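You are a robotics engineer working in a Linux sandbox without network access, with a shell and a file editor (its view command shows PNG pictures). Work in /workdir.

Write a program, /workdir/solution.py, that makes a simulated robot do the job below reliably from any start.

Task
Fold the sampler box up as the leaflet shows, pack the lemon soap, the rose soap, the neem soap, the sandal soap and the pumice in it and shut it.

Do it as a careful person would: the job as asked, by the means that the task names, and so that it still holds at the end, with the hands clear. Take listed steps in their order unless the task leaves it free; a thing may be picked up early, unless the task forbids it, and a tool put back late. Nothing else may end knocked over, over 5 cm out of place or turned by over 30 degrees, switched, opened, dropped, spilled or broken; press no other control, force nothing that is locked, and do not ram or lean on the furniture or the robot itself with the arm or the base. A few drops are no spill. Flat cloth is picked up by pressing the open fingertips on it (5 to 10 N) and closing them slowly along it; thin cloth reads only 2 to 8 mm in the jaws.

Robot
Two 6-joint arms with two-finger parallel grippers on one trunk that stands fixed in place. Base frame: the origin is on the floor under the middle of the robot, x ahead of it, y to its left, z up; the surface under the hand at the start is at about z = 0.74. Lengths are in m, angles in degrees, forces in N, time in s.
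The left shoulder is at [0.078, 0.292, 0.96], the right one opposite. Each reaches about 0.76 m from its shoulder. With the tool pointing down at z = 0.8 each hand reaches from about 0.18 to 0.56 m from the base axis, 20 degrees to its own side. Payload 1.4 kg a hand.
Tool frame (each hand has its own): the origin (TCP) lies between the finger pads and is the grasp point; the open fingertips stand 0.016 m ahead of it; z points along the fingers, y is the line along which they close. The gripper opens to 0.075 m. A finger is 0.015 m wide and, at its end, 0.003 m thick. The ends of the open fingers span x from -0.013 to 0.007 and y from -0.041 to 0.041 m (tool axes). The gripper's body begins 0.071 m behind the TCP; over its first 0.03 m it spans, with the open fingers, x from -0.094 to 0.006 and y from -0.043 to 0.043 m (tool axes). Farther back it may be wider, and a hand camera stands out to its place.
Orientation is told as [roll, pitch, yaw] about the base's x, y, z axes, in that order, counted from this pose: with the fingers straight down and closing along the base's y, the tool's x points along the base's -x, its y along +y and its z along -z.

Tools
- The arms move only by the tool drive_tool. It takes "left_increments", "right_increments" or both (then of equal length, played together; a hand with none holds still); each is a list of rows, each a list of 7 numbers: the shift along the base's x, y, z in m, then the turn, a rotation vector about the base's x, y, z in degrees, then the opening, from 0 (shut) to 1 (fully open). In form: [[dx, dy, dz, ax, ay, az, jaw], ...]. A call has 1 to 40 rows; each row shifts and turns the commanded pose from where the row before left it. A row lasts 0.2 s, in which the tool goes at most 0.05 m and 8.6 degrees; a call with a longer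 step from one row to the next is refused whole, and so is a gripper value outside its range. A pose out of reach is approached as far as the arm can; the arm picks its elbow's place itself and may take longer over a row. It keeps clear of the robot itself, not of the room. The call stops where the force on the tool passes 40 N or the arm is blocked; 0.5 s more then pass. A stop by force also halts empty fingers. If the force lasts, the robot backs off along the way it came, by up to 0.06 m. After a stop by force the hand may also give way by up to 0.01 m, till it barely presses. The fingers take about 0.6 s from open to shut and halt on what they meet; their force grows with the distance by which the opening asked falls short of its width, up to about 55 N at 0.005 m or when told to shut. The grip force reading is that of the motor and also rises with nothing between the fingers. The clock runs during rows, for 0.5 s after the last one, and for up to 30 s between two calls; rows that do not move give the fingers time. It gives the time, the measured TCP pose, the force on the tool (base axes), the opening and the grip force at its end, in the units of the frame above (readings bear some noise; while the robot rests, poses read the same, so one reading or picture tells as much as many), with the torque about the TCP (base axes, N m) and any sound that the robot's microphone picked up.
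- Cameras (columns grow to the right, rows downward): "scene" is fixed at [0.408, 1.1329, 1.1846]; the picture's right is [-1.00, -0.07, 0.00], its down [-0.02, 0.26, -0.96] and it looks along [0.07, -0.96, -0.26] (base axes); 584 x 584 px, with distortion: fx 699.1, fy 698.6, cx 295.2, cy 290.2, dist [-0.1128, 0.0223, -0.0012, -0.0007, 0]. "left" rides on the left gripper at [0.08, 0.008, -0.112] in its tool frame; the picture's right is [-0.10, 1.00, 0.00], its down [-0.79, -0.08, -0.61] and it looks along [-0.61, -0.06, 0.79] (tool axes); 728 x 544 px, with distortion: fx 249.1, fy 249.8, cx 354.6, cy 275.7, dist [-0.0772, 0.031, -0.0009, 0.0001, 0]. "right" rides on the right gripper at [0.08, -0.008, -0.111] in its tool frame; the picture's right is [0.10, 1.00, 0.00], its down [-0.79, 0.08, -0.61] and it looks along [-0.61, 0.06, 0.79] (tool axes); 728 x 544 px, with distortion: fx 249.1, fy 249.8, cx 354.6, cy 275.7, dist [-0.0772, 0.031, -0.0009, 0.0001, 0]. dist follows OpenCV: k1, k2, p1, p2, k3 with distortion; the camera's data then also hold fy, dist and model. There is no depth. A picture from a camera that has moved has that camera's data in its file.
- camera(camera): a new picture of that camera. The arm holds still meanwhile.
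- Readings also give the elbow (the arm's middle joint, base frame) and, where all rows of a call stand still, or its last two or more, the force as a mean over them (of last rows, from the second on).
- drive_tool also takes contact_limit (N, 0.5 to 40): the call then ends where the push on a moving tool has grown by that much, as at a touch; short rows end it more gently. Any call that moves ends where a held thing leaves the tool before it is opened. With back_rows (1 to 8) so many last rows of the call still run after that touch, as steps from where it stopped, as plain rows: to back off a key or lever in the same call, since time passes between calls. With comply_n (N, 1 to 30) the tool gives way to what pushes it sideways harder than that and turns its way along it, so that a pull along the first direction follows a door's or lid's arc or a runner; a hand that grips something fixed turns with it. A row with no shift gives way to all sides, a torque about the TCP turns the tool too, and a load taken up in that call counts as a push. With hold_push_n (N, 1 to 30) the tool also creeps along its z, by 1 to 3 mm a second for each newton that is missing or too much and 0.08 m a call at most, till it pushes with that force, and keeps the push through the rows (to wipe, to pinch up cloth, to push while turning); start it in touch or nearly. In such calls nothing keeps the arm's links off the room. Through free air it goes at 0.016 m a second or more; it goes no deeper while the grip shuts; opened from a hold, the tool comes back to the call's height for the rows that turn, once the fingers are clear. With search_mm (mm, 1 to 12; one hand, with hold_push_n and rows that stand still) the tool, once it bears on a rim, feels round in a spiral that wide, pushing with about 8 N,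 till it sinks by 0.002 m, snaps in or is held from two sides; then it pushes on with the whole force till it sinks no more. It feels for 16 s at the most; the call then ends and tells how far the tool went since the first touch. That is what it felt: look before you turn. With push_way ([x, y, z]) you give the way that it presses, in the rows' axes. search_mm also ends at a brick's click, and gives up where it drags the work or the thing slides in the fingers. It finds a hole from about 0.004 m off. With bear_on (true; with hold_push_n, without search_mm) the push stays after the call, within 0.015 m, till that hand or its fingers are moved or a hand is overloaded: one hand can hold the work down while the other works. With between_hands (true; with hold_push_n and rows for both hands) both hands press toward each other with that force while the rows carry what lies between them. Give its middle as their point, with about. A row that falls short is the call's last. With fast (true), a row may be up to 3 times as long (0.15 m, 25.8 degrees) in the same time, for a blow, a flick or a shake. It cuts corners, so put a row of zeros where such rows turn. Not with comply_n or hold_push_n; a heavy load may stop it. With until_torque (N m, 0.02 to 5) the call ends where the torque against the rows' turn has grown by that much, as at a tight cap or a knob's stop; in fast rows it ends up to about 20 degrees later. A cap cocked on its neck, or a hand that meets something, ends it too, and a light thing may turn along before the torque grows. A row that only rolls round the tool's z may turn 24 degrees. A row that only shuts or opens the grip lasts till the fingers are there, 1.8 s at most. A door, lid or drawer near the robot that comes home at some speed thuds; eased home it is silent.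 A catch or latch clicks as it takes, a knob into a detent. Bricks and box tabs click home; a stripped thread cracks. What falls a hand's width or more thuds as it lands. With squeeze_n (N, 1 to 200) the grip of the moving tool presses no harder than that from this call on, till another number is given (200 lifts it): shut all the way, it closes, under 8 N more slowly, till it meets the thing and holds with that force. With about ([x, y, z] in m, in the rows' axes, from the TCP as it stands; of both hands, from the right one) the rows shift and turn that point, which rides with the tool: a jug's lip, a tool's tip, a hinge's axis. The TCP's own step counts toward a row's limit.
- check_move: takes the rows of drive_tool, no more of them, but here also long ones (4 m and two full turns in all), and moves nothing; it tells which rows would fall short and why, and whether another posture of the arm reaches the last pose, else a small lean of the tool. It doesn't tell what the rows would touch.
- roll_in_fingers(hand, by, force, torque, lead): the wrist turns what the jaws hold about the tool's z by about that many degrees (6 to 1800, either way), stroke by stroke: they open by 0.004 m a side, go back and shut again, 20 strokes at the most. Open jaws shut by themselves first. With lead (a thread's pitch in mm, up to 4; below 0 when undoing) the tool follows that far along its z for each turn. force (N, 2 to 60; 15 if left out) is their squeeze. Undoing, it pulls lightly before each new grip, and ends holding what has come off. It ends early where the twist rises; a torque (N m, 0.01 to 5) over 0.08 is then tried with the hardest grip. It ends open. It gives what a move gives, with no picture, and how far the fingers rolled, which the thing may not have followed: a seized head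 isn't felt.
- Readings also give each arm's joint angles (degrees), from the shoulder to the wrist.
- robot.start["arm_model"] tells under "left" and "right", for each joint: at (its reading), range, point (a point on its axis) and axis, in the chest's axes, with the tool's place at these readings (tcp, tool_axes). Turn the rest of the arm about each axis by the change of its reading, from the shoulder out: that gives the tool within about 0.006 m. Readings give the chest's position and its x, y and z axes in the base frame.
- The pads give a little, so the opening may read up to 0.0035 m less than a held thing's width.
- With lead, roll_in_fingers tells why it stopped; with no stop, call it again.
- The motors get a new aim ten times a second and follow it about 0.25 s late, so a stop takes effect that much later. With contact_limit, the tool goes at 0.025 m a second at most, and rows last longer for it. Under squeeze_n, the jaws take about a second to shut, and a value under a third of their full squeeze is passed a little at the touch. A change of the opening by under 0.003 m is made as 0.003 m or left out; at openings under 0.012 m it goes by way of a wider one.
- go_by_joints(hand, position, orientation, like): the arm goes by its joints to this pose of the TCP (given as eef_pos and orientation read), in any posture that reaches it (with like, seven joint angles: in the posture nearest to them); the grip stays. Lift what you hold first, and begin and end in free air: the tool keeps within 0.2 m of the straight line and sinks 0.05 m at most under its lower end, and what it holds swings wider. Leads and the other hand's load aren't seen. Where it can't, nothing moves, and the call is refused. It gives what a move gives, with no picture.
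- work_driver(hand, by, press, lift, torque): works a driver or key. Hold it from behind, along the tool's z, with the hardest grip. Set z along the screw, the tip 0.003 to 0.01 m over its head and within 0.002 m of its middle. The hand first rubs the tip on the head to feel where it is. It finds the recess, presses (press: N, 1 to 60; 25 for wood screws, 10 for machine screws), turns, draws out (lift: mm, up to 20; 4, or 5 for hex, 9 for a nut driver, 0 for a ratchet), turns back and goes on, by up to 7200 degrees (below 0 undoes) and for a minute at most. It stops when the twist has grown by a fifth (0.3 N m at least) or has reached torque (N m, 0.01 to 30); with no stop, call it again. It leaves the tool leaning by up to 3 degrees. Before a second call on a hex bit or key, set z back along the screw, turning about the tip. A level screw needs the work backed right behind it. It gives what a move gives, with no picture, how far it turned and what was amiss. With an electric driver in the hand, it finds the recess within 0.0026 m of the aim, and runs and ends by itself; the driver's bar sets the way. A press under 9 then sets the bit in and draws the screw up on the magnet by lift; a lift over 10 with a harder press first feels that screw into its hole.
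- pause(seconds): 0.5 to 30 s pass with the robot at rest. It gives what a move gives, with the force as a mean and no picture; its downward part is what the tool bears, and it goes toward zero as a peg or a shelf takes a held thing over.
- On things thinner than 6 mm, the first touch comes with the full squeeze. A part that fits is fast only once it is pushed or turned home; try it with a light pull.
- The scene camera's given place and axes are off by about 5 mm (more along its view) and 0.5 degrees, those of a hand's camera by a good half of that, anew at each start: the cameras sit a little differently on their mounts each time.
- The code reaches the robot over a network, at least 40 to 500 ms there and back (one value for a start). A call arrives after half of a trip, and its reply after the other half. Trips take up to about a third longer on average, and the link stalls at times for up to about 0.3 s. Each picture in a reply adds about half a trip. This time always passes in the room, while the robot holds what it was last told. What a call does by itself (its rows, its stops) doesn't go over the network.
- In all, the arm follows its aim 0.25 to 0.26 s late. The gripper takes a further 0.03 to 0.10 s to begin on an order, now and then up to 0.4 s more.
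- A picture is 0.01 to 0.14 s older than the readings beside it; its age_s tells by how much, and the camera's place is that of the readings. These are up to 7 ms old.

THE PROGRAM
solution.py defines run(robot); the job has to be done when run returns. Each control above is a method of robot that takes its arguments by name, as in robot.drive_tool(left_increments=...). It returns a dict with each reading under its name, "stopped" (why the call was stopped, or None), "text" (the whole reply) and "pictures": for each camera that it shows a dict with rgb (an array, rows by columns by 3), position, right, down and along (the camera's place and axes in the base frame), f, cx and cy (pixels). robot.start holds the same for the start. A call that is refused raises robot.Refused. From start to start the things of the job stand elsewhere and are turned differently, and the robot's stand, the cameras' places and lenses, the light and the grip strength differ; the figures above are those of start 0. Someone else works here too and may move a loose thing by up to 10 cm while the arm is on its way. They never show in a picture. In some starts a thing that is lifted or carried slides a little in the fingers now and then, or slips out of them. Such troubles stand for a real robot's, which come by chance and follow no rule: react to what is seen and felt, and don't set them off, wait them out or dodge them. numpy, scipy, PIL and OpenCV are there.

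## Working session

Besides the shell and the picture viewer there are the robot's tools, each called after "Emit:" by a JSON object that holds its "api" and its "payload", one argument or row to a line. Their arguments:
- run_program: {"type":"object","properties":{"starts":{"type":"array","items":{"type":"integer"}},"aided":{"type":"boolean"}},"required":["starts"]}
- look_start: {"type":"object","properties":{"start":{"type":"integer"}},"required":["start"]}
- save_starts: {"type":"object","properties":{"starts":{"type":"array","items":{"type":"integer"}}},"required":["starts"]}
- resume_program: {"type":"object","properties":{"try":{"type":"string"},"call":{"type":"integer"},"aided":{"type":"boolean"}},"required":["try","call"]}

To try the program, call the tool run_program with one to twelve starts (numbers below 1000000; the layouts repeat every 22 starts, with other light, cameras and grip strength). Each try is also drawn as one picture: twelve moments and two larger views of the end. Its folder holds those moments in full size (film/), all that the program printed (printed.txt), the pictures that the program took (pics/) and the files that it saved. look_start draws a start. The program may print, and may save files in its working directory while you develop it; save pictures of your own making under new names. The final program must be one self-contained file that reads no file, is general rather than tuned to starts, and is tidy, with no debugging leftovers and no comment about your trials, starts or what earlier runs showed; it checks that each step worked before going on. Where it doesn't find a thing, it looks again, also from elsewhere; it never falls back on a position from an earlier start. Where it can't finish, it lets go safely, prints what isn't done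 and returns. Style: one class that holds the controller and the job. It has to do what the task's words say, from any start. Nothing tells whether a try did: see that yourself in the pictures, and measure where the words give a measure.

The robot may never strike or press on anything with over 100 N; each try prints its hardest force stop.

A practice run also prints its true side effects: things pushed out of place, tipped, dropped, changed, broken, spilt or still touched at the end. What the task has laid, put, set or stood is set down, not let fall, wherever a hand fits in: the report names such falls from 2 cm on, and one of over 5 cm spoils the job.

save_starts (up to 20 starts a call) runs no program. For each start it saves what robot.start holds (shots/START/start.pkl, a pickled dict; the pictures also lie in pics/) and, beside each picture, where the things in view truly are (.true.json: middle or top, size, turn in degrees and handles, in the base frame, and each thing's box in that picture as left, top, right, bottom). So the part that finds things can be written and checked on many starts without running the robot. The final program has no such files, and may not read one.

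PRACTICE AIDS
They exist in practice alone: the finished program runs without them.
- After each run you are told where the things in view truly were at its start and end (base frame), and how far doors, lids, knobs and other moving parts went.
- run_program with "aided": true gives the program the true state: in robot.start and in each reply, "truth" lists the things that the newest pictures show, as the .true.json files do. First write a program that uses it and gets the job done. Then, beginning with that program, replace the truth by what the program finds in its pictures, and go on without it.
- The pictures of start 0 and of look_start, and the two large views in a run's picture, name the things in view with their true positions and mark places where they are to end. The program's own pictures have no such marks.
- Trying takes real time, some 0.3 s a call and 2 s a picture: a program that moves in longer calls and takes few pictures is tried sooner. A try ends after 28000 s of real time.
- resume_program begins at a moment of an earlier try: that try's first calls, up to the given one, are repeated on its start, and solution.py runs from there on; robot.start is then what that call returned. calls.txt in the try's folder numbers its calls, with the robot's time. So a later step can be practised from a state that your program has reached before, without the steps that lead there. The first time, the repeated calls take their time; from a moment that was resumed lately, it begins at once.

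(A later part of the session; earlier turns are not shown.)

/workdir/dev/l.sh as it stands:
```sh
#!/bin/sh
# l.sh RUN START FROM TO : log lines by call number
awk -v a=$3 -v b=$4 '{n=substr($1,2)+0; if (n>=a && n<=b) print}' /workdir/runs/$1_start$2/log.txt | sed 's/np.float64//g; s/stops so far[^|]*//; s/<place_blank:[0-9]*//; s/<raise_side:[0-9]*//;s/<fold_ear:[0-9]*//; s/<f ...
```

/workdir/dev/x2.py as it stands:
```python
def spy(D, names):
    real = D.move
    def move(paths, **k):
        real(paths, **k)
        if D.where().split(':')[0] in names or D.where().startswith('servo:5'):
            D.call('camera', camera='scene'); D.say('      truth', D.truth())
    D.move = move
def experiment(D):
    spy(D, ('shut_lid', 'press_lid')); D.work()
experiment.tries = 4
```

Emit:
{"api": "run_program", "payload": {
  "starts": [21,11,2,3,5,7,8,9],
  "aided": true
}}

```text
start 21: the program ran to its end; ended at 512 s after 237 calls; force stops 0; side effects: sampler front is still touched; sampler inner is still touched; sampler right side is still touched; picture: runs/097_start21/film.png
truly, at the start (base frame, m): sampler box middle [0.466, -0.124, 0.741], turned -121.0 degrees; lemon soap middle [0.419, 0.082, 0.749], turned 40.0 degrees; sampler box inside top [0.467, -0.125, 0.743], turned -121.0 degrees; rose soap middle [0.522, -0.41, 0.749], turned 44.0 degrees; neem soap middle [0.542, 0.071, 0.749], turned 70.0 degrees; sandal soap middle [0.424, -0.34, 0.749], turned -32.0 degrees; pumice middle [0.62, 0.054, 0.749], turned 37.0 degrees; sampler box right side middle [0.411, -0.215, 0.741], turned to -0.0 degrees (shut 90.0, open 0.0); sampler box right front ear middle [0.334, -0.168, 0.741], turned to -0.0 degrees (shut 90.0,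 open 0.0); sampler box inner wall middle [0.342, -0.049, 0.741], turned to -0.0 degrees (shut 90.0, open 0.0); sampler box right back ear middle [0.487, -0.261, 0.741], turned to 0.0 degrees (shut 90.0, open 0.0); sampler box left front ear middle [0.443, 0.014, 0.741], turned to -0.0 degrees (shut 90.0, open 0.0); sampler box wall top middle [0.366, -0.063, 0.741], turned to -0.0 degrees (shut 90.0, open 0.0); sampler box front wall middle [0.389, -0.078, 0.741], turned to -0.0 degrees (shut 90.0, open 0.0); sampler box back wall middle [0.542, -0.17, 0.741], turned to -0.0 degrees (shut 90.0, open 0.0); sampler box right lid wing middle [0.567, -0.297, 0.741], turned to 0.0 degrees (shut 90.0, open 0.0)
truly, at the end (base frame, m): sampler box middle [0.416, -0.033, 0.742], turned -91.0 degrees; lemon soap middle [0.423, 0.157, 0.749], turned 0.0 degrees; sampler box inside top [0.418, -0.033, 0.743], turned -91.0 degrees; rose soap middle [0.522, -0.41, 0.749], turned 44.0 degrees; neem soap middle [0.347, 0.153, 0.749], turned 90.0 degrees; sandal soap middle [0.424, -0.34, 0.749], turned -32.0 degrees; pumice middle [0.501, 0.161, 0.749], turned 89.0 degrees; sampler box right side middle [0.414, -0.114, 0.766], turned to 90.8 degrees (shut 90.0, open 0.0); sampler box left front ear middle [0.356, 0.02, 0.766], turned to 89.7 degrees (shut 90.0, open 0.0); sampler box wall top middle [0.355, -0.032, 0.79], turned to 97.8 degrees (shut 90.0, open 0.0); sampler box inner wall middle [0.376, -0.032, 0.774], turned to 34.5 degrees (shut 90.0, open 0.0); sampler box front wall middle [0.351, -0.032, 0.766], turned to 89.5 degrees (shut 90.0, open 0.0); sampler box right back ear middle [0.477, -0.088, 0.766], turned to 88.6 degrees (shut 90.0, open 0.0); sampler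 box left side middle [0.418, 0.048, 0.766], turned to 90.2 degrees (shut 90.0, open 0.0); sampler box right front ear middle [0.354, -0.084, 0.766], turned to 89.6 degrees (shut 90.0, open 0.0); sampler box left back ear middle [0.479, 0.019, 0.766], turned to 89.3 degrees (shut 90.0, open 0.0)
truly, parts that move: sampler box right side turns from 90 (shut) to 0 (open) degrees: -0 at the start, -0 to 154.1 on the way, 90.8 at the end; sampler box right front ear turns from 90 (shut) to 0 (open) degrees: -0 at the start, -56.6 to 151.5 on the way, 89.6 at the end; sampler box inner wall turns from 90 (shut) to 0 (open) degrees: -0 at the start, -1.4 to 34.5 on the way, 34.5 at the end; sampler box right back ear turns from 90 (shut) to 0 (open) degrees: 0 at the start, -56.5 to 153.4 on the way, 88.6 at the end; sampler box left front ear turns from 90 (shut) to 0 (open) degrees: -0 at the start, -44.3 to 155.5 on the way, 89.7 at the end; sampler box wall top turns from 90 (shut) to 0 (open) degrees: -0 at the start, -1.8 to 97.8 on the way, 97.8 at the end; sampler box front wall turns from 90 (shut) to 0 (open) degrees: -0 at the start, -0 to 90.3 on the way, 89.5 at the end; sampler box back wall turns from 90 (shut) to 0 (open) degrees: -0 at the start, -0.8 to 0.2 on the way, 0 at the end
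File "solution.py", line 2073, in move
    real(paths, **k)
    ~~~~^^^^^^^^^^^^
  File "solution.py", line 1030, in move
    return self.move(rest, step, swing, **options)
           ~~~~~~~~~^^^^^^^^^^^^^^^^^^^^^^^^^^^^^^
TypeError: spy.<locals>.move() takes 1 positional argument but 3 were given

start 11: the program ran to its end; ended at 1032 s after 528 calls; force stops 0; side effects: none; picture: runs/097_start11/film.png
truly, at the start (base frame, m): sampler box middle [0.367, -0.115, 0.741], turned 95.0 degrees; lemon soap middle [0.282, 0.071, 0.749], turned -44.0 degrees; sampler box inside top [0.366, -0.115, 0.743], turned 95.0 degrees; rose soap middle [0.293, -0.31, 0.749], turned 9.0 degrees; neem soap middle [0.266, 0.172, 0.749], turned 139.0 degrees; sandal soap middle [0.22, -0.306, 0.749], turned 170.0 degrees; pumice middle [0.379, 0.141, 0.749], turned -151.0 degrees; sampler box right back ear middle [0.269, -0.017, 0.741], turned to 0.0 degrees (shut 90.0, open 0.0); sampler box right side middle [0.358, -0.009, 0.741], turned to -0.0 degrees (shut 90.0, open 0.0); sampler box right lid wing middle [0.183, -0.036, 0.741], turned to 0.0 degrees (shut 90.0, open 0.0); sampler box left back ear middle [0.288, -0.228, 0.741], turned to 0.0 degrees (shut 90.0, open 0.0); sampler box back wall middle [0.278, -0.123, 0.741], turned to -0.0 degrees (shut 90.0, open 0.0); sampler box left side middle [0.377, -0.221, 0.741], turned to -0.0 degrees (shut 90.0, open 0.0); sampler box left lid wing middle [0.2, -0.226, 0.741], turned to 0.0 degrees (shut 90.0, open 0.0); sampler box right front ear middle [0.448, -0.001, 0.741], turned to -0.0 degrees (shut 90.0, open 0.0); sampler box lid middle [0.195, -0.131, 0.741], turned to -0.0 degrees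 (shut 90.0, open 0.0)
truly, at the end (base frame, m): red tray middle [0.302, -0.53, 0.754], turned -90.0 degrees; sampler box right side middle [0.351, -0.14, 0.766], turned to 90.2 degrees (shut 90.0, open 0.0); sampler box left side middle [0.353, 0.023, 0.766], turned to 89.6 degrees (shut 90.0, open 0.0); bristle head middle [0.465, -0.475, 0.758], turned -90.0 degrees; sampler box left lid wing middle [0.358, 0.015, 0.771], turned to 102.1 degrees (shut 90.0, open 0.0); drain grid middle [0.535, -0.395, 0.748], turned -90.0 degrees; sampler box wall top middle [0.291, -0.058, 0.791], turned to 81.6 degrees (shut 90.0, open 0.0); sampler box left back ear middle [0.414, -0.005, 0.766], turned to 89.4 degrees (shut 90.0, open 0.0); sampler box inner wall middle [0.295, -0.058, 0.767], turned to 97.5 degrees (shut 90.0, open 0.0); sampler box lid flap middle [0.299, -0.058, 0.768], turned to 85.9 degrees (shut 90.0, open 0.0); sampler box front wall middle [0.287, -0.058, 0.766], turned to 89.5 degrees (shut 90.0, open 0.0); sampler box lid middle [0.359, -0.058, 0.789], turned to 93.8 degrees (shut 90.0, open 0.0); sampler box back wall middle [0.418, -0.059, 0.766], turned to 87.6 degrees (shut 90.0, open 0.0); soap chamber middle [0.555, -0.49, 0.759], turned -90.0 degrees
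truly, parts that move: sampler box right back ear turns from 90 (shut) to 0 (open) degrees: 0 at the start, -57.7 to 154.2 on the way, 89.5 at the end; sampler box right side turns from 90 (shut) to 0 (open) degrees: -0 at the start, -0 to 155.4 on the way, 90.2 at the end; sampler box right lid wing turns from 90 (shut) to 0 (open) degrees: 0 at the start, 0 to 172 on the way, 100.2 at the end; sampler box left back ear turns from 90 (shut) to 0 (open) degrees: 0 at the start, -44 to 153.4 on the way, 89.4 at the end; sampler box back wall turns from 90 (shut) to 0 (open) degrees: -0 at the start, -1.7 to 90.5 on the way, 87.6 at the end; sampler box left side turns from 90 (shut) to 0 (open) degrees: -0 at the start, -0 to 150.7 on the way, 89.6 at the end; sampler box left lid wing turns from 90 (shut) to 0 (open) degrees: 0 at the start, 0 to 172 on the way, 102.1 at the end; sampler box right front ear turns from 90 (shut) to 0 (open) degrees: -0 at the start, -61.2 to 152.4 on the way, 89.6 at the end
Trouble while trying to make room: stopped in row 6 (left hand): the held thing left the tool; the commanded pose is now the measured one

start 2: the program ran to its end; ended at 939 s after 513 calls; force stops 0; side effects: none; picture: runs/097_start2/film.png
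truly, at the start (base frame, m): sampler box middle [0.464, -0.068, 0.741], turned 84.0 degrees; lemon soap middle [0.292, 0.175, 0.749], turned -82.0 degrees; sampler box inside top [0.462, -0.067, 0.743], turned 84.0 degrees; rose soap middle [0.388, -0.307, 0.749], turned 58.0 degrees; neem soap middle [0.218, 0.152, 0.749], turned 132.0 degrees; sandal soap middle [0.287, -0.242, 0.749], turned -108.0 degrees; pumice middle [0.385, 0.175, 0.749], turned 57.0 degrees; sampler box right lid wing middle [0.299, 0.047, 0.741], turned to 0.0 degrees (shut 90.0, open 0.0); sampler box right back ear middle [0.388, 0.048, 0.741], turned to 0.0 degrees (shut 90.0, open 0.0); sampler box lid middle [0.292, -0.048, 0.741], turned to -0.0 degrees (shut 90.0, open 0.0); sampler box back wall middle [0.375, -0.058, 0.741], turned to -0.0 degrees (shut 90.0, open 0.0); sampler box left lid wing middle [0.278, -0.143, 0.741], turned to 0.0 degrees (shut 90.0, open 0.0); sampler box right side middle [0.476, 0.038, 0.741], turned to -0.0 degrees (shut 90.0, open 0.0); sampler box lid flap middle [0.213, -0.04, 0.741], turned to 0.0 degrees (shut 90.0, open 0.0); sampler box left back ear middle [0.364, -0.163, 0.741], turned to 0.0 degrees (shut 90.0, open 0.0); sampler box left side middle [0.452, -0.173, 0.741], turned to -0.0 degrees (shut 90.0, open 0.0)
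truly, at the end (base frame, m): red tray middle [0.302, -0.53, 0.754], turned -90.0 degrees; sampler box right side middle [0.343, -0.163, 0.766], turned to 90.2 degrees (shut 90.0, open 0.0); bristle head middle [0.465, -0.475, 0.758], turned -90.0 degrees; sampler box right lid wing middle [0.347, -0.154, 0.772], turned to 102.3 degrees (shut 90.0, open 0.0); sampler box left side middle [0.337, 0.0, 0.766], turned to 89.7 degrees (shut 90.0, open 0.0); sampler box left lid wing middle [0.341, -0.007, 0.772], turned to 99.8 degrees (shut 90.0, open 0.0); drain grid middle [0.535, -0.395, 0.748], turned -90.0 degrees; sampler box left back ear middle [0.399, -0.025, 0.766], turned to 89.4 degrees (shut 90.0, open 0.0); sampler box wall top middle [0.278, -0.084, 0.791], turned to 80.9 degrees (shut 90.0, open 0.0); sampler box lid flap middle [0.286, -0.083, 0.769], turned to 86.6 degrees (shut 90.0, open 0.0); sampler box inner wall middle [0.282, -0.083, 0.767], turned to 98.1 degrees (shut 90.0, open 0.0); sampler box front wall middle [0.275, -0.084, 0.766], turned to 89.5 degrees (shut 90.0, open 0.0); sampler box lid middle [0.347, -0.081, 0.79], turned to 93.1 degrees (shut 90.0, open 0.0); drip dish middle [0.475, -0.58, 0.756], turned -90.0 degrees; soap chamber middle [0.555, -0.49, 0.759], turned -90.0 degrees; sampler box back wall middle [0.405, -0.079, 0.766], turned to 87.5 degrees (shut 90.0, open 0.0)
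truly, parts that move: sampler box right lid wing turns from 90 (shut) to 0 (open) degrees: 0 at the start, -0.4 to 172 on the way, 102.3 at the end; sampler box right back ear turns from 90 (shut) to 0 (open) degrees: 0 at the start, -54.5 to 153.6 on the way, 89.4 at the end; sampler box lid turns from 90 (shut) to 0 (open) degrees: -0 at the start, -0 to 93.1 on the way, 93.1 at the end; sampler box back wall turns from 90 (shut) to 0 (open) degrees: -0 at the start, -0.7 to 90.5 on the way, 87.5 at the end; sampler box left lid wing turns from 90 (shut) to 0 (open) degrees: 0 at the start, 0 to 172 on the way, 99.8 at the end; sampler box right side turns from 90 (shut) to 0 (open) degrees: -0 at the start, -0 to 153.5 on the way, 90.2 at the end; sampler box lid flap turns from 90 (shut) to 0 (open) degrees: 0 at the start, -0.3 to 103.8 on the way, 86.6 at the end; sampler box left back ear turns from 90 (shut) to 0 (open) degrees: 0 at the start, -40.6 to 155.9 on the way, 89.4 at the end

start 3: the program ran to its end; ended at 1071 s after 563 calls; force stops 0; side effects: none; picture: runs/097_start3/film.png
truly, at the start (base frame, m): sampler box middle [0.401, -0.044, 0.741], turned -90.0 degrees; lemon soap middle [0.463, 0.152, 0.749], turned -16.0 degrees; sampler box inside top [0.403, -0.044, 0.743], turned -90.0 degrees; rose soap middle [0.42, -0.282, 0.749], turned 156.0 degrees; neem soap middle [0.366, 0.163, 0.749], turned -94.0 degrees; sandal soap middle [0.687, -0.238, 0.749], turned 126.0 degrees; pumice middle [0.628, 0.173, 0.749], turned -98.0 degrees; sampler box right front ear middle [0.311, -0.151, 0.741], turned to -0.0 degrees (shut 90.0, open 0.0); sampler box front wall middle [0.312, -0.045, 0.741], turned to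 -0.0 degrees (shut 90.0, open 0.0); sampler box wall top middle [0.284, -0.045, 0.741], turned to -0.0 degrees (shut 90.0, open 0.0); sampler box inner wall middle [0.257, -0.045, 0.741], turned to -0.0 degrees (shut 90.0, open 0.0); sampler box right side middle [0.402, -0.15, 0.741], turned to -0.0 degrees (shut 90.0, open 0.0); sampler box left front ear middle [0.31, 0.061, 0.741], turned to -0.0 degrees (shut 90.0, open 0.0); sampler box right back ear middle [0.49, -0.15, 0.741], turned to 0.0 degrees (shut 90.0, open 0.0); sampler box left side middle [0.401, 0.062, 0.741], turned to -0.0 degrees (shut 90.0, open 0.0); sampler box back wall middle [0.49, -0.044, 0.741], turned to -0.0 degrees (shut 90.0, open 0.0)
truly, at the end (base frame, m): sampler box middle [0.368, -0.053, 0.741], turned -87.0 degrees; lemon soap middle [0.392, -0.01, 0.752], turned 3.0 degrees; sampler box inside top [0.369, -0.053, 0.743], turned -87.0 degrees; rose soap middle [0.396, -0.096, 0.752], turned -177.0 degrees; neem soap middle [0.396, -0.052, 0.752], turned -177.0 degrees; sandal soap middle [0.34, -0.085, 0.752], turned 92.0 degrees; pumice middle [0.348, -0.024, 0.752], turned -87.0 degrees; sampler box left side middle [0.364, 0.028, 0.766], turned to 90.1 degrees (shut 90.0, open 0.0); red tray middle [0.402, -0.53, 0.754], turned -90.0 degrees; sampler box left front ear middle [0.304, -0.004, 0.766], turned to 89.6 degrees (shut 90.0, open 0.0); sampler box right side middle [0.372, -0.135, 0.766], turned to 89.3 degrees (shut 90.0, open 0.0); sampler box left lid wing middle [0.446, 0.025, 0.841], turned to 100.0 degrees (shut 90.0, open 0.0); sampler box right lid wing middle [0.453, -0.122, 0.841], turned to 102.0 degrees (shut 90.0, open 0.0); sampler box left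 back ear middle [0.426, 0.004, 0.766], turned to 89.7 degrees (shut 90.0, open 0.0); sampler box wall top middle [0.306, -0.056, 0.791], turned to 81.2 degrees (shut 90.0, open 0.0); sampler box inner wall middle [0.31, -0.056, 0.767], turned to 97.8 degrees (shut 90.0, open 0.0)
truly, parts that move: sampler box right front ear turns from 90 (shut) to 0 (open) degrees: -0 at the start, -61.4 to 154.6 on the way, 89.6 at the end; sampler box front wall turns from 90 (shut) to 0 (open) degrees: -0 at the start, -0.1 to 90.2 on the way, 89.5 at the end; sampler box wall top turns from 90 (shut) to 0 (open) degrees: -0 at the start, -0 to 97 on the way, 81.2 at the end; sampler box inner wall turns from 90 (shut) to 0 (open) degrees: -0 at the start, -0 to 110.1 on the way, 97.8 at the end; sampler box right side turns from 90 (shut) to 0 (open) degrees: -0 at the start, -0 to 155.5 on the way, 89.3 at the end; sampler box left front ear turns from 90 (shut) to 0 (open) degrees: -0 at the start, -48.3 to 151.3 on the way, 89.6 at the end; sampler box right back ear turns from 90 (shut) to 0 (open) degrees: 0 at the start, -57.7 to 153.7 on the way, 88.9 at the end; sampler box left side turns from 90 (shut) to 0 (open) degrees: -0 at the start, -0 to 151.8 on the way, 90.1 at the end
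Trouble while trying to shut the lid: the lid has slipped from the finger
Trouble while trying to shut the lid: the lid has slipped from the finger
Trouble while trying to shut the lid: the lid has slipped from the finger
Trouble while trying to shut the lid: the lid has slipped from the finger
Not done: I could not shut the lid, nor what comes after that.

start 5: the program ran to its end; ended at 541 s after 214 calls; force stops 0; side effects: sampler front is still touched; sampler inner is still touched; sampler right side is still touched; picture: runs/097_start5/film.png
truly, at the start (base frame, m): sampler box middle [0.314, -0.045, 0.741], turned -85.0 degrees; lemon soap middle [0.5, 0.256, 0.749], turned -23.0 degrees; sampler box inside top [0.315, -0.044, 0.743], turned -85.0 degrees; rose soap middle [0.33, -0.234, 0.749], turned -56.0 degrees; neem soap middle [0.275, 0.206, 0.749], turned -58.0 degrees; sandal soap middle [0.568, -0.26, 0.749], turned -25.0 degrees; pumice middle [0.38, 0.165, 0.749], turned -73.0 degrees; sampler box right back ear middle [0.411, -0.143, 0.741], turned to 0.0 degrees (shut 90.0, open 0.0); sampler box left side middle [0.305, 0.061, 0.741], turned to -0.0 degrees (shut 90.0, open 0.0); sampler box right side middle [0.322, -0.15, 0.741], turned to -0.0 degrees (shut 90.0, open 0.0); sampler box left back ear middle [0.393, 0.068, 0.741], turned to 0.0 degrees (shut 90.0, open 0.0); sampler box left front ear middle [0.215, 0.054, 0.741], turned to -0.0 degrees (shut 90.0, open 0.0); sampler box right lid wing middle [0.497, -0.125, 0.741], turned to 0.0 degrees (shut 90.0, open 0.0); sampler box back wall middle [0.403, -0.037, 0.741], turned to -0.0 degrees (shut 90.0, open 0.0); sampler box right front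 ear middle [0.232, -0.158, 0.741], turned to -0.0 degrees (shut 90.0, open 0.0); sampler box left lid wing middle [0.481, 0.065, 0.741], turned to 0.0 degrees (shut 90.0, open 0.0)
truly, at the end (base frame, m): sampler box middle [0.39, -0.037, 0.742], turned -91.0 degrees; lemon soap middle [0.5, 0.256, 0.749], turned -23.0 degrees; sampler box inside top [0.392, -0.037, 0.743], turned -91.0 degrees; rose soap middle [0.33, -0.234, 0.749], turned -56.0 degrees; neem soap middle [0.275, 0.206, 0.749], turned -58.0 degrees; sandal soap middle [0.568, -0.26, 0.749], turned -25.0 degrees; pumice middle [0.38, 0.165, 0.749], turned -73.0 degrees; sampler box right side middle [0.389, -0.118, 0.766], turned to 90.1 degrees (shut 90.0, open 0.0); sampler box left front ear middle [0.33, 0.016, 0.766], turned to 89.6 degrees (shut 90.0, open 0.0); sampler box wall top middle [0.328, -0.036, 0.79], turned to 97.5 degrees (shut 90.0, open 0.0); sampler box inner wall middle [0.35, -0.036, 0.774], turned to 33.7 degrees (shut 90.0, open 0.0); sampler box front wall middle [0.325, -0.036, 0.766], turned to 89.1 degrees (shut 90.0, open 0.0); sampler box right back ear middle [0.451, -0.092, 0.766], turned to 89.7 degrees (shut 90.0, open 0.0); sampler box left side middle [0.391, 0.044, 0.766], turned to 90.7 degrees (shut 90.0, open 0.0); sampler box right front ear middle [0.329, -0.088, 0.766], turned to 90.9 degrees (shut 90.0, open 0.0); sampler box left back ear middle [0.452, 0.016, 0.766], turned to 91.4 degrees (shut 90.0, open 0.0)
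truly, parts that move: sampler box right back ear turns from 90 (shut) to 0 (open) degrees: 0 at the start, -59.5 to 153.1 on the way, 89.7 at the end; sampler box left side turns from 90 (shut) to 0 (open) degrees: -0 at the start, -0 to 152.7 on the way, 90.7 at the end; sampler box right side turns from 90 (shut) to 0 (open) degrees: -0 at the start, -0 to 155.9 on the way, 90.1 at the end; sampler box left back ear turns from 90 (shut) to 0 (open) degrees: 0 at the start, -51.8 to 154.3 on the way, 91.4 at the end; sampler box left front ear turns from 90 (shut) to 0 (open) degrees: -0 at the start, -51.9 to 151.7 on the way, 89.6 at the end; sampler box right lid wing turns from 90 (shut) to 0 (open) degrees: 0 at the start, 0 to 0.2 on the way, 0.2 at the end; sampler box back wall turns from 90 (shut) to 0 (open) degrees: -0 at the start, -1.2 to 1.4 on the way, 1.1 at the end; sampler box right front ear turns from 90 (shut) to 0 (open) degrees: -0 at the start, -62.7 to 156.6 on the way, 90.9 at the end
File "solution.py", line 2073, in move
    real(paths, **k)
    ~~~~^^^^^^^^^^^^
  File "solution.py", line 1030, in move
    return self.move(rest, step, swing, **options)
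           ~~~~~~~~~^^^^^^^^^^^^^^^^^^^^^^^^^^^^^^
TypeError: spy.<locals>.move() takes 1 positional argument but 3 were given

start 7: the program ran to its end; ended at 847 s after 412 calls; force stops 0; side effects: none; picture: runs/097_start7/film.png
truly, at the start (base frame, m): sampler box middle [0.395, -0.022, 0.741], turned -103.0 degrees; lemon soap middle [0.366, 0.201, 0.749], turned -100.0 degrees; sampler box inside top [0.397, -0.022, 0.743], turned -103.0 degrees; rose soap middle [0.594, -0.285, 0.749], turned -19.0 degrees; neem soap middle [0.275, 0.199, 0.749], turned -76.0 degrees; sandal soap middle [0.308, -0.264, 0.749], turned -116.0 degrees; pumice middle [0.59, 0.183, 0.749], turned -101.0 degrees; sampler box right front ear middle [0.283, -0.104, 0.741], turned to -0.0 degrees (shut 90.0, open 0.0); sampler box right side middle [0.371, -0.125, 0.741], turned to -0.0 degrees (shut 90.0, open 0.0); sampler box left front ear middle [0.332, 0.102, 0.741], turned to -0.0 degrees (shut 90.0, open 0.0); sampler box front wall middle [0.308, -0.001, 0.741], turned to -0.0 degrees (shut 90.0, open 0.0); sampler box left side middle [0.42, 0.082, 0.741], turned to -0.0 degrees (shut 90.0, open 0.0); sampler box wall top middle [0.281, 0.005, 0.741], turned to -0.0 degrees (shut 90.0, open 0.0); sampler box inner wall middle [0.254, 0.012, 0.741], turned to 0.0 degrees (shut 90.0, open 0.0); sampler box right back ear middle [0.457, -0.145, 0.741], turned to 0.0 degrees (shut 90.0, open 0.0); sampler box back wall middle [0.482, -0.042, 0.741], turned to -0.0 degrees (shut 90.0, open 0.0)
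truly, at the end (base frame, m): sampler box right side middle [0.352, -0.144, 0.766], turned to 90.2 degrees (shut 90.0, open 0.0); red tray middle [0.352, -0.53, 0.754], turned -90.0 degrees; sampler box right lid wing middle [0.356, -0.135, 0.773], turned to 102.4 degrees (shut 90.0, open 0.0); sampler box left side middle [0.345, 0.019, 0.766], turned to 90.0 degrees (shut 90.0, open 0.0); sampler box left lid wing middle [0.349, 0.011, 0.773], turned to 100.3 degrees (shut 90.0, open 0.0); sampler box wall top middle [0.287, -0.065, 0.791], turned to 84.7 degrees (shut 90.0, open 0.0); bristle head middle [0.515, -0.475, 0.758], turned -90.0 degrees; sampler box left back ear middle [0.408, -0.006, 0.766], turned to 89.4 degrees (shut 90.0, open 0.0); sampler box lid flap middle [0.295, -0.065, 0.771], turned to 87.2 degrees (shut 90.0, open 0.0); sampler box front wall middle [0.284, -0.065, 0.766], turned to 89.4 degrees (shut 90.0, open 0.0); sampler box inner wall middle [0.291, -0.065, 0.767], turned to 94.4 degrees (shut 90.0, open 0.0); sampler box lid middle [0.356, -0.062, 0.791], turned to 92.4 degrees (shut 90.0, open 0.0); sampler box back wall middle [0.414, -0.06, 0.766], turned to 87.5 degrees (shut 90.0, open 0.0); drain grid middle [0.585, -0.395, 0.748], turned -90.0 degrees; drip dish middle [0.525, -0.58, 0.756], turned -90.0 degrees; soap chamber middle [0.605, -0.49, 0.759], turned -90.0 degrees
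truly, parts that move: sampler box right front ear turns from 90 (shut) to 0 (open) degrees: -0 at the start, -63.1 to 154.9 on the way, 89.6 at the end; sampler box right side turns from 90 (shut) to 0 (open) degrees: -0 at the start, -0 to 156 on the way, 90.2 at the end; sampler box left front ear turns from 90 (shut) to 0 (open) degrees: -0 at the start, -50.2 to 152 on the way, 89.6 at the end; sampler box front wall turns from 90 (shut) to 0 (open) degrees: -0 at the start, -0 to 90.5 on the way, 89.4 at the end; sampler box left side turns from 90 (shut) to 0 (open) degrees: -0 at the start, -0 to 152.3 on the way, 90 at the end; sampler box wall top turns from 90 (shut) to 0 (open) degrees: -0 at the start, -0 to 97.6 on the way, 84.7 at the end; sampler box inner wall turns from 90 (shut) to 0 (open) degrees: 0 at the start, 0 to 109.6 on the way, 94.4 at the end; sampler box right back ear turns from 90 (shut) to 0 (open) degrees: 0 at the start, -59 to 156.7 on the way, 89.4 at the end

start 8: the program ran to its end; ended at 799 s after 421 calls; force stops 0; side effects: none; picture: runs/097_start8/film.png
truly, at the start (base frame, m): sampler box middle [0.45, 0.046, 0.741], turned -65.0 degrees; lemon soap middle [0.341, 0.297, 0.749], turned -92.0 degrees; sampler box inside top [0.451, 0.047, 0.743], turned -65.0 degrees; rose soap middle [0.458, -0.2, 0.749], turned -68.0 degrees; neem soap middle [0.516, 0.28, 0.749], turned -5.0 degrees; sandal soap middle [0.363, -0.239, 0.749], turned -76.0 degrees; pumice middle [0.412, 0.248, 0.749], turned 156.0 degrees; sampler box left side middle [0.405, 0.143, 0.741], turned to -0.0 degrees (shut 90.0, open 0.0); sampler box left front ear middle [0.323, 0.104, 0.741], turned to -0.0 degrees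 (shut 90.0, open 0.0); sampler box left back ear middle [0.485, 0.18, 0.741], turned to 0.0 degrees (shut 90.0, open 0.0); sampler box inner wall middle [0.319, -0.015, 0.741], turned to -0.0 degrees (shut 90.0, open 0.0); sampler box wall top middle [0.344, -0.003, 0.741], turned to -0.0 degrees (shut 90.0, open 0.0); sampler box front wall middle [0.369, 0.009, 0.741], turned to -0.0 degrees (shut 90.0, open 0.0); sampler box right front ear middle [0.413, -0.088, 0.741], turned to -0.0 degrees (shut 90.0, open 0.0); sampler box back wall middle [0.531, 0.084, 0.741], turned to -0.0 degrees (shut 90.0, open 0.0); sampler box left lid wing middle [0.569, 0.207, 0.741], turned to 0.0 degrees (shut 90.0, open 0.0)
truly, at the end (base frame, m): sampler box middle [0.367, 0.034, 0.741], turned -92.0 degrees; rose soap middle [0.394, -0.008, 0.752], turned -3.0 degrees; neem soap middle [0.392, 0.033, 0.752], turned -2.0 degrees; pumice middle [0.343, 0.005, 0.752], turned 87.0 degrees; sampler box right side middle [0.363, -0.048, 0.766], turned to 90.0 degrees (shut 90.0, open 0.0); red tray middle [0.402, -0.43, 0.754], turned -90.0 degrees; sampler box left side middle [0.37, 0.115, 0.766], turned to 90.7 degrees (shut 90.0, open 0.0); sampler box left lid wing middle [0.374, 0.107, 0.771], turned to 100.7 degrees (shut 90.0, open 0.0); sampler box wall top middle [0.305, 0.036, 0.791], turned to 82.1 degrees (shut 90.0, open 0.0); sampler box left back ear middle [0.43, 0.085, 0.766], turned to 89.5 degrees (shut 90.0, open 0.0); sampler box inner wall middle [0.309, 0.036, 0.767], turned to 97.0 degrees (shut 90.0, open 0.0); sampler box front wall middle [0.302, 0.036, 0.766], turned to 89.5 degrees (shut 90.0, open 0.0); sampler box lid flap middle [0.313, 0.036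, 0.767], turned to 85.5 degrees (shut 90.0, open 0.0); sampler box lid middle [0.374, 0.033, 0.789], turned to 94.2 degrees (shut 90.0, open 0.0); bristle head middle [0.565, -0.375, 0.758], turned -90.0 degrees; sampler box back wall middle [0.432, 0.031, 0.766], turned to 87.6 degrees (shut 90.0, open 0.0)
truly, parts that move: sampler box left side turns from 90 (shut) to 0 (open) degrees: -0 at the start, -0 to 152.8 on the way, 90.7 at the end; sampler box left front ear turns from 90 (shut) to 0 (open) degrees: -0 at the start, -52 to 152.2 on the way, 89.6 at the end; sampler box left back ear turns from 90 (shut) to 0 (open) degrees: 0 at the start, -52 to 156.6 on the way, 89.5 at the end; sampler box inner wall turns from 90 (shut) to 0 (open) degrees: -0 at the start, -0 to 110.8 on the way, 97 at the end; sampler box wall top turns from 90 (shut) to 0 (open) degrees: -0 at the start, -0.1 to 97.6 on the way, 82.1 at the end; sampler box front wall turns from 90 (shut) to 0 (open) degrees: -0 at the start, -0.1 to 90.5 on the way, 89.5 at the end; sampler box right front ear turns from 90 (shut) to 0 (open) degrees: -0 at the start, -61.9 to 156.8 on the way, 89.6 at the end; sampler box back wall turns from 90 (shut) to 0 (open) degrees: -0 at the start, -0.8 to 90.5 on the way, 87.6 at the end

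start 9: the program ran to its end; ended at 918 s after 478 calls; force stops 0; side effects: none; picture: runs/097_start9/film.png
truly, at the start (base frame, m): sampler box middle [0.461, 0.059, 0.741], turned -95.0 degrees; lemon soap middle [0.531, 0.232, 0.749], turned 36.0 degrees; sampler box inside top [0.463, 0.059, 0.743], turned -95.0 degrees; rose soap middle [0.309, -0.189, 0.749], turned 97.0 degrees; neem soap middle [0.312, 0.237, 0.749], turned 130.0 degrees; sandal soap middle [0.453, -0.141, 0.749], turned -3.0 degrees; pumice middle [0.403, 0.251, 0.749], turned 19.0 degrees; sampler box left front ear middle [0.38, 0.172, 0.741], turned to -0.0 degrees (shut 90.0, open 0.0); sampler box right front ear middle [0.362, -0.039, 0.741], turned to -0.0 degrees (shut 90.0, open 0.0); sampler box inner wall middle [0.317, 0.072, 0.741], turned to -0.0 degrees (shut 90.0, open 0.0); sampler box left side middle [0.471, 0.165, 0.741], turned to -0.0 degrees (shut 90.0, open 0.0); sampler box wall top middle [0.345, 0.069, 0.741], turned to -0.0 degrees (shut 90.0, open 0.0); sampler box front wall middle [0.372, 0.067, 0.741], turned to -0.0 degrees (shut 90.0, open 0.0); sampler box right side middle [0.452, -0.047, 0.741], turned to -0.0 degrees (shut 90.0, open 0.0); sampler box left back ear middle [0.559, 0.157, 0.741], turned to 0.0 degrees (shut 90.0, open 0.0); sampler box right back ear middle [0.541, -0.054, 0.741], turned to 0.0 degrees (shut 90.0, open 0.0)
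truly, at the end (base frame, m): sampler box middle [0.365, 0.037, 0.741], turned -92.0 degrees; rose soap middle [0.394, -0.008, 0.752], turned -2.0 degrees; neem soap middle [0.391, 0.04, 0.752], turned 178.0 degrees; pumice middle [0.338, 0.007, 0.752], turned 89.0 degrees; red tray middle [0.352, -0.43, 0.754], turned -90.0 degrees; sampler box right side middle [0.362, -0.044, 0.766], turned to 90.1 degrees (shut 90.0, open 0.0); sampler box left side middle [0.367, 0.118, 0.766], turned to 91.2 degrees (shut 90.0, open 0.0); sampler box left lid wing middle [0.372, 0.111, 0.771], turned to 99.9 degrees (shut 90.0, open 0.0); bristle head middle [0.515, -0.375, 0.758], turned -90.0 degrees; sampler box right back ear middle [0.424, -0.019, 0.766], turned to 89.4 degrees (shut 90.0, open 0.0); sampler box wall top middle [0.303, 0.039, 0.791], turned to 82.4 degrees (shut 90.0, open 0.0); sampler box left back ear middle [0.428, 0.088, 0.765], turned to 89.5 degrees (shut 90.0, open 0.0); sampler box front wall middle [0.3, 0.039, 0.766], turned to 89.5 degrees (shut 90.0, open 0.0); sampler box inner wall middle [0.307, 0.039, 0.767], turned to 96.7 degrees (shut 90.0, open 0.0); sampler box lid flap middle [0.311, 0.039, 0.768], turned to 85.9 degrees (shut 90.0, open 0.0); sampler box lid middle [0.372, 0.037, 0.789], turned to 93.8 degrees (shut 90.0, open 0.0)
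truly, parts that move: sampler box left front ear turns from 90 (shut) to 0 (open) degrees: -0 at the start, -60.9 to 151.1 on the way, 89.6 at the end; sampler box right front ear turns from 90 (shut) to 0 (open) degrees: -0 at the start, -60.5 to 153.5 on the way, 89.6 at the end; sampler box inner wall turns from 90 (shut) to 0 (open) degrees: -0 at the start, -0.1 to 110 on the way, 96.7 at the end; sampler box left side turns from 90 (shut) to 0 (open) degrees: -0 at the start, -0 to 155.3 on the way, 91.2 at the end; sampler box wall top turns from 90 (shut) to 0 (open) degrees: -0 at the start, -0 to 97.7 on the way, 82.4 at the end; sampler box front wall turns from 90 (shut) to 0 (open) degrees: -0 at the start, -0.6 to 90 on the way, 89.5 at the end; sampler box right side turns from 90 (shut) to 0 (open) degrees: -0 at the start, -0 to 155.2 on the way, 90.1 at the end; sampler box left back ear turns from 90 (shut) to 0 (open) degrees: 0 at the start, -57.2 to 156.2 on the way, 89.5 at the end
```

```bash
cd /workdir && sed -i 's/def move(paths, \*\*k):/def move(paths, *a, **k):/; s/real(paths, \*\*k)/real(paths, *a, **k)/' dev/x2.py; for s in 11 2 3 7 8 9 21 5; do echo "== $s: $(grep '=====' runs/097_start$s/log.txt | sed 's/.*===== //; s/ \[.*//' | uniq -c | awk '{n=$1; $1=""; printf "%s%s;", $0, (n>1? "x" n:"")}' | sed 's/fold //g; s/the //g; s/ soaps and pumice//')"; done; N=$(grep '===== shut' runs/097_start3/log.txt | head -1 | sed 's/#\([0-9]*\).*/\1/'); W=150 X='park\|inspect:4\|approach:2' dev/l.sh 097 3 $N $((N+55))
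```

```text
== 11:  find box; make roomx6; left side up; right side up; a left ear in; a right ear in; a left ear in; a right ear in; crease front wall; lock front wall; lid; packx5; shut lid;
== 2:  find box; make roomx4; left side up; right side up; a left ear in; a right ear in; a left ear in; a right ear in; crease front wall; lock front wall; lid; packx5; shut lid;
== 3:  find box; make room; left side up; right side up; a left ear in; a right ear in; a left ear in; a right ear in; crease front wall; lock front wall; lidx2; packx6; shut lidx4;
== 7:  find box; left side up; right side up; a left ear in; a right ear in; a left ear in; a right ear in; crease front wall; lock front wall; lid; packx5; shut lid;
== 8:  find box; left side up; right side up; a left ear in; a right ear in; a left ear in; a right ear in; crease front wall; lock front wall; lid; packx5; shut lid;
== 9:  find box; left side up; right side up; a left ear in; a right ear in; a left ear inx3; a right ear in; crease front wall; lock front wall; lid; packx5; shut lid;
== 21:  find box; make roomx3; left side up; right side up; a left ear in; a right ear in; a left ear in; a right ear in; crease front wall; lock front wall;
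== 5:  find box; left side up; right side up; a left ear in; a right ear in; a left ear in; a right ear inx2; crease front wall; lock front wall;
#450 seek:3<find_soaps:3 SPOT sandal soap box 273/289 m0.81 [340. -89.] -87 h18 true [340. -85.  12.] -88 (-27, -31, True) [368,-53,3 e-2,-4,-0.7] B37
#450 ===== shut the lid [368,-53,3 e-2,-4,-0.7] B37~ L31 P58 wl100~ wr102
#454 approach:4<shut_lid:33 LOOK left ok 254/269 s5 0.1s [368,-53,3 e-2,-4,-0.6] B37 L31 P58 wl100 wr102
#455 shut_lid:35 l@145,9,172 w0.0 F-2,1,0 [368,-53,3] B37 L31 P58 wl100 wr102 
#456       truth [368,-53,3] B37 L31 P58 wl100 wr102
#457 shut_lid:36 l@8,10,161 w0.0 F0,-1,0 [368,-53,3] L56 P58 wl100 wr102 
#458       truth [368,-53,3] L56 P58 wl100 wr102
#461 approach:4<shut_lid:39 LOOK right ok 247/248 s32 1.1s [368,-53,3 e-4,-4,-0.9] B37~(62) L56 P58 wl100 wr102
#462 servo:2<shut_lid:43 l@-48,13,118 w0.0 F2,-0,0 [368,-53,3] P58 wl100 wr102 
#463 servo:5<shut_lid:43 l@-50,10,119 w0.0 F-0,1,-1 [368,-53,3] P58 wl100 wr102 
#464       truth [368,-53,3] P58 wl100 wr102
#465 shut_lid:44 r@-5,-51,113 w0.0 F-1,1,-1 [368,-53,3] L41 P58 wr102 
#466       truth [368,-53,3] L41 P58 wr102
#467 shut_lid:45 l@-53,9,133 w0.0 F0,-1,-0 r@-10,-52,106 w0.0 F0,1,0 [368,-53,3] L41 P58 wr102 
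#468       truth [368,-53,3] L41 P58 wr102
#469 servo:2<shut_lid:46 r@-13,-52,103 w0.0 F-0,0,0 [368,-53,3] L41 P58 wr102 
#470 servo:5<shut_lid:46 r@-12,-49,104 w0.0 F0,-0,0 [368,-53,3] L41 P58 wr102 
#471       truth [368,-53,3] L41 P58 wr102
#473 approach:4<shut_lid:49 LOOK left ok 181/209 s2 1.2s [368,-53,3 e-2,-5,-0.3] B37~(46) L41 P58 wl100~ wr102
#473 TROUBLE RuntimeError('the lid has slipped from the finger')
#474 unpinch:3<let_go:10 l@-32,59,173 w73.9 F1,-2,-1 [368,-53,3] L41 P58 wl100 wr102 
#475 unpinch:3<let_go:10 r@-11,-100,128 w12.0 F0,-0,-1 [368,-53,3] L41 P58 wl100 wr102 
#478 inspect:5 LOOK right ok 275/291 s13 1.4s [368,-53,3 e-4,-3,-0.3] B47~ L40 P58 wl100 wr102
#478 ===== shut the lid [368,-53,3 e-4,-3,-0.3] B47~ L40 P58 wl100 wr102
#482 approach:4<shut_lid:33 LOOK left ok 248/269 s7 0.1s [368,-53,3 e-3,-3,-0.4] B47 L40 P58 wl100 wr102
#483 shut_lid:35 l@92,9,186 w0.0 F-2,2,-1 [368,-53,3] B47 L40 P58 wl100 wr102 
#484       truth [368,-53,3] B47 L40 P58 wl100 wr102
#485 shut_lid:36 l@8,10,160 w0.0 F0,-1,1 [368,-53,3] L56 P58 wl100 wr102 
#486       truth [368,-53,3] L56 P58 wl100 wr102
#489 approach:4<shut_lid:39 LOOK right ok 247/247 s26 1.1s [368,-53,3 e-4,-5,-0.9] B47~(63) L56 P58 wl100 wr102
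#490 servo:2<shut_lid:43 l@-49,12,118 w0.0 F-1,-0,0 [368,-53,3] P58 wl100 wr102 
#491 servo:5<shut_lid:43 l@-48,11,120 w0.0 F0,-0,-1 [368,-53,3] L41 P58 wl100 wr102 
#492       truth [368,-53,3] L41 P58 wl100 wr102
#493 shut_lid:44 r@-5,-51,114 w0.0 F0,0,1 [368,-53,3] L41 P58 wr102 
#494       truth [368,-53,3] L41 P58 wr102
#495 shut_lid:45 l@-53,9,133 w0.0 F0,-0,-1 r@-10,-51,107 w0.0 F1,-1,-0 [368,-53,3] L41 P58 wr102 
#496       truth [368,-53,3] L41 P58 wr102
#497 servo:2<shut_lid:46 r@-12,-51,105 w0.0 F0,-0,0 [368,-53,3] L41 P58 wr102 
#498 servo:5<shut_lid:46 r@-12,-50,103 w0.0 F-0,-0,0 [368,-53,3] L41 P58 wr102 
#499       truth [368,-53,3] L41 P58 wr102
#501 approach:4<shut_lid:49 LOOK left ok 183/206 s2 1.3s [368,-53,3 e-3,-5,-0.3] B47~ L41 P58 wl100~ wr102
#501 TROUBLE RuntimeError('the lid has slipped from the finger')
#502 unpinch:3<let_go:10 l@-32,59,172 w73.5 F0,-0,1 [368,-53,3] L41 P58 wl100 wr102 
#503 unpinch:3<let_go:10 r@-9,-103,127 w12.0 F-1,1,-0 [368,-53,3] L41 P58 wl100 wr102 
```

```bash
cd /workdir && for r in 097_start11 097_start2 097_start7 097_start8 097_start9 093_start22 093_start4 093_start6 093_start13 093_start15 092_start14; do echo "== $r"; grep "===== shut\|shut_lid:39 LOOK\|shut_lid:4[89] LOOK\|servo:5<shut_lid:4[3]\|END" runs/$r/log.txt | sed 's/np.float64//g; s/^#[0-9]* t[0-9]* //; s/approach:4<//; s/ wl.*//; s/LOOK.*s \[/[/; s/ e[+-][^]]*//' | tr '\n' '|' | cut -c1-420; echo; done
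```

```text
== 097_start11
===== shut the lid [367,-62,-3] B44(39) L14(17) P58~|shut_lid:39 [367,-62,-3] B89 L28 P58|servo:5<shut_lid:43 l@-49,10,119 w0.0 F-0,-0,3 [354,-59,0] L58 P58|shut_lid:49 [354,-59,0] B90 L56 P58|END [352,-58,-1] B88~ L94~(89) P86~(54)|

== 097_start2
===== shut the lid [352,-85,-1] B44(39) L13(17) P58~|shut_lid:39 [352,-84,-1] B90 L28(23) P58|servo:5<shut_lid:43 l@-48,11,119 w0.0 F0,-1,2 [337,-80,3] L58 P58|shut_lid:49 [336,-81,2] B90 L57 P58|END [340,-81,2] B88~ L93~(89) P87(55)|

== 097_start7
===== shut the lid [362,-64,-1] B43(39) L14~ P57~|shut_lid:39 [362,-64,-1] B90 L28(23) P58|servo:5<shut_lid:43 l@-49,12,119 w0.0 F0,1,2 [347,-61,3] L58 P58|shut_lid:49 [347,-61,3] B91 L57 P58|END [348,-63,2] B88~ L92~(88) P87(56)|

== 097_start8
===== shut the lid [376,38,0] B42(38) L14~ P58~|shut_lid:39 [376,38,0] B88 L31 P58|servo:5<shut_lid:43 r@-50,-11,119 w0.0 F1,-0,1 [367,35,-3] L58 P58|shut_lid:49 [367,35,-3] B90 L58 P58|END [367,34,-2] B88~ L94(89) P86(54)|

== 097_start9
===== shut the lid [372,40,0] B41(38) L15 P57~|shut_lid:39 [372,40,0] B88 L29 P57|servo:5<shut_lid:43 r@-49,-11,120 w0.0 F0,0,1 [364,37,-3] L58 P57|shut_lid:49 [362,37,-2] B90 L58 P57|END [365,37,-2] B88~ L94~(90) P86(53)|

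== 093_start22
===== shut the lid [368,-1,-1] B43(39) L13 P59~|shut_lid:39 [368,-1,-1] B90 L27 P59|shut_lid:48 [363,-2,-3] B90~ L58 P59|END [364,-2,-3] B87~(91) L92(88) P87(56)|

== 093_start4
===== shut the lid [368,56,-1] B43 L13(16) P56~|shut_lid:39 [368,56,0] B87 L30 P56|shut_lid:48 [340,55,12] B90 L46 P56|===== shut the lid [332,46,7] B46 L23 P56|shut_lid:39 [332,46,7] B83(87) L37(33) P56|shut_lid:48 [332,46,7] B90~ L61 P56|END [325,43,6] B87~ L92(88) P88(51)|

== 093_start6
===== shut the lid [375,-73,1] B44(40) L13 P58~|shut_lid:39 [375,-73,1] B90 L26 P58|shut_lid:48 [319,-57,-22] B90(96) L46(38) P58|===== shut the lid [309,-28,-12] B40 L20 P58~|shut_lid:39 [309,-28,-12] B85 L35(32) P58|shut_lid:48 [308,-29,-12] B90(97) L59(54) P58|END [303,-29,-10] B87~(91) L92~(88) P88(52)|

== 093_start13
===== shut the lid [376,62,-4] B42(37) L15 P56~|shut_lid:39 [376,62,-4] B89 L27 P57|shut_lid:48 [374,63,-2] B90 L60 P57|END [375,64,-2] B87~(90) L92~(88) P88(56)|

== 093_start15
===== shut the lid [370,-102,1] B43(40) L13 P58~|shut_lid:39 [370,-103,1] B90 L27 P58|shut_lid:48 [314,-92,-19] B90 L46 P58|===== shut the lid [301,-80,-16] B43 L22 P58|shut_lid:39 [301,-80,-16] B81 L38 P58|shut_lid:48 [300,-80,-17] B90 L60 P58|END [298,-80,-17] B88~ L94(90) P86~(53)|

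== 092_start14
===== shut the lid [363,-98,0] B36(32) L22~ P57~|shut_lid:39 [363,-98,0] B68 L42 P69|shut_lid:48 [358,-100,-3] B90(97) L57(52) P57(62)|END [360,-100,-4] B87~ L90 P89(56)|
```

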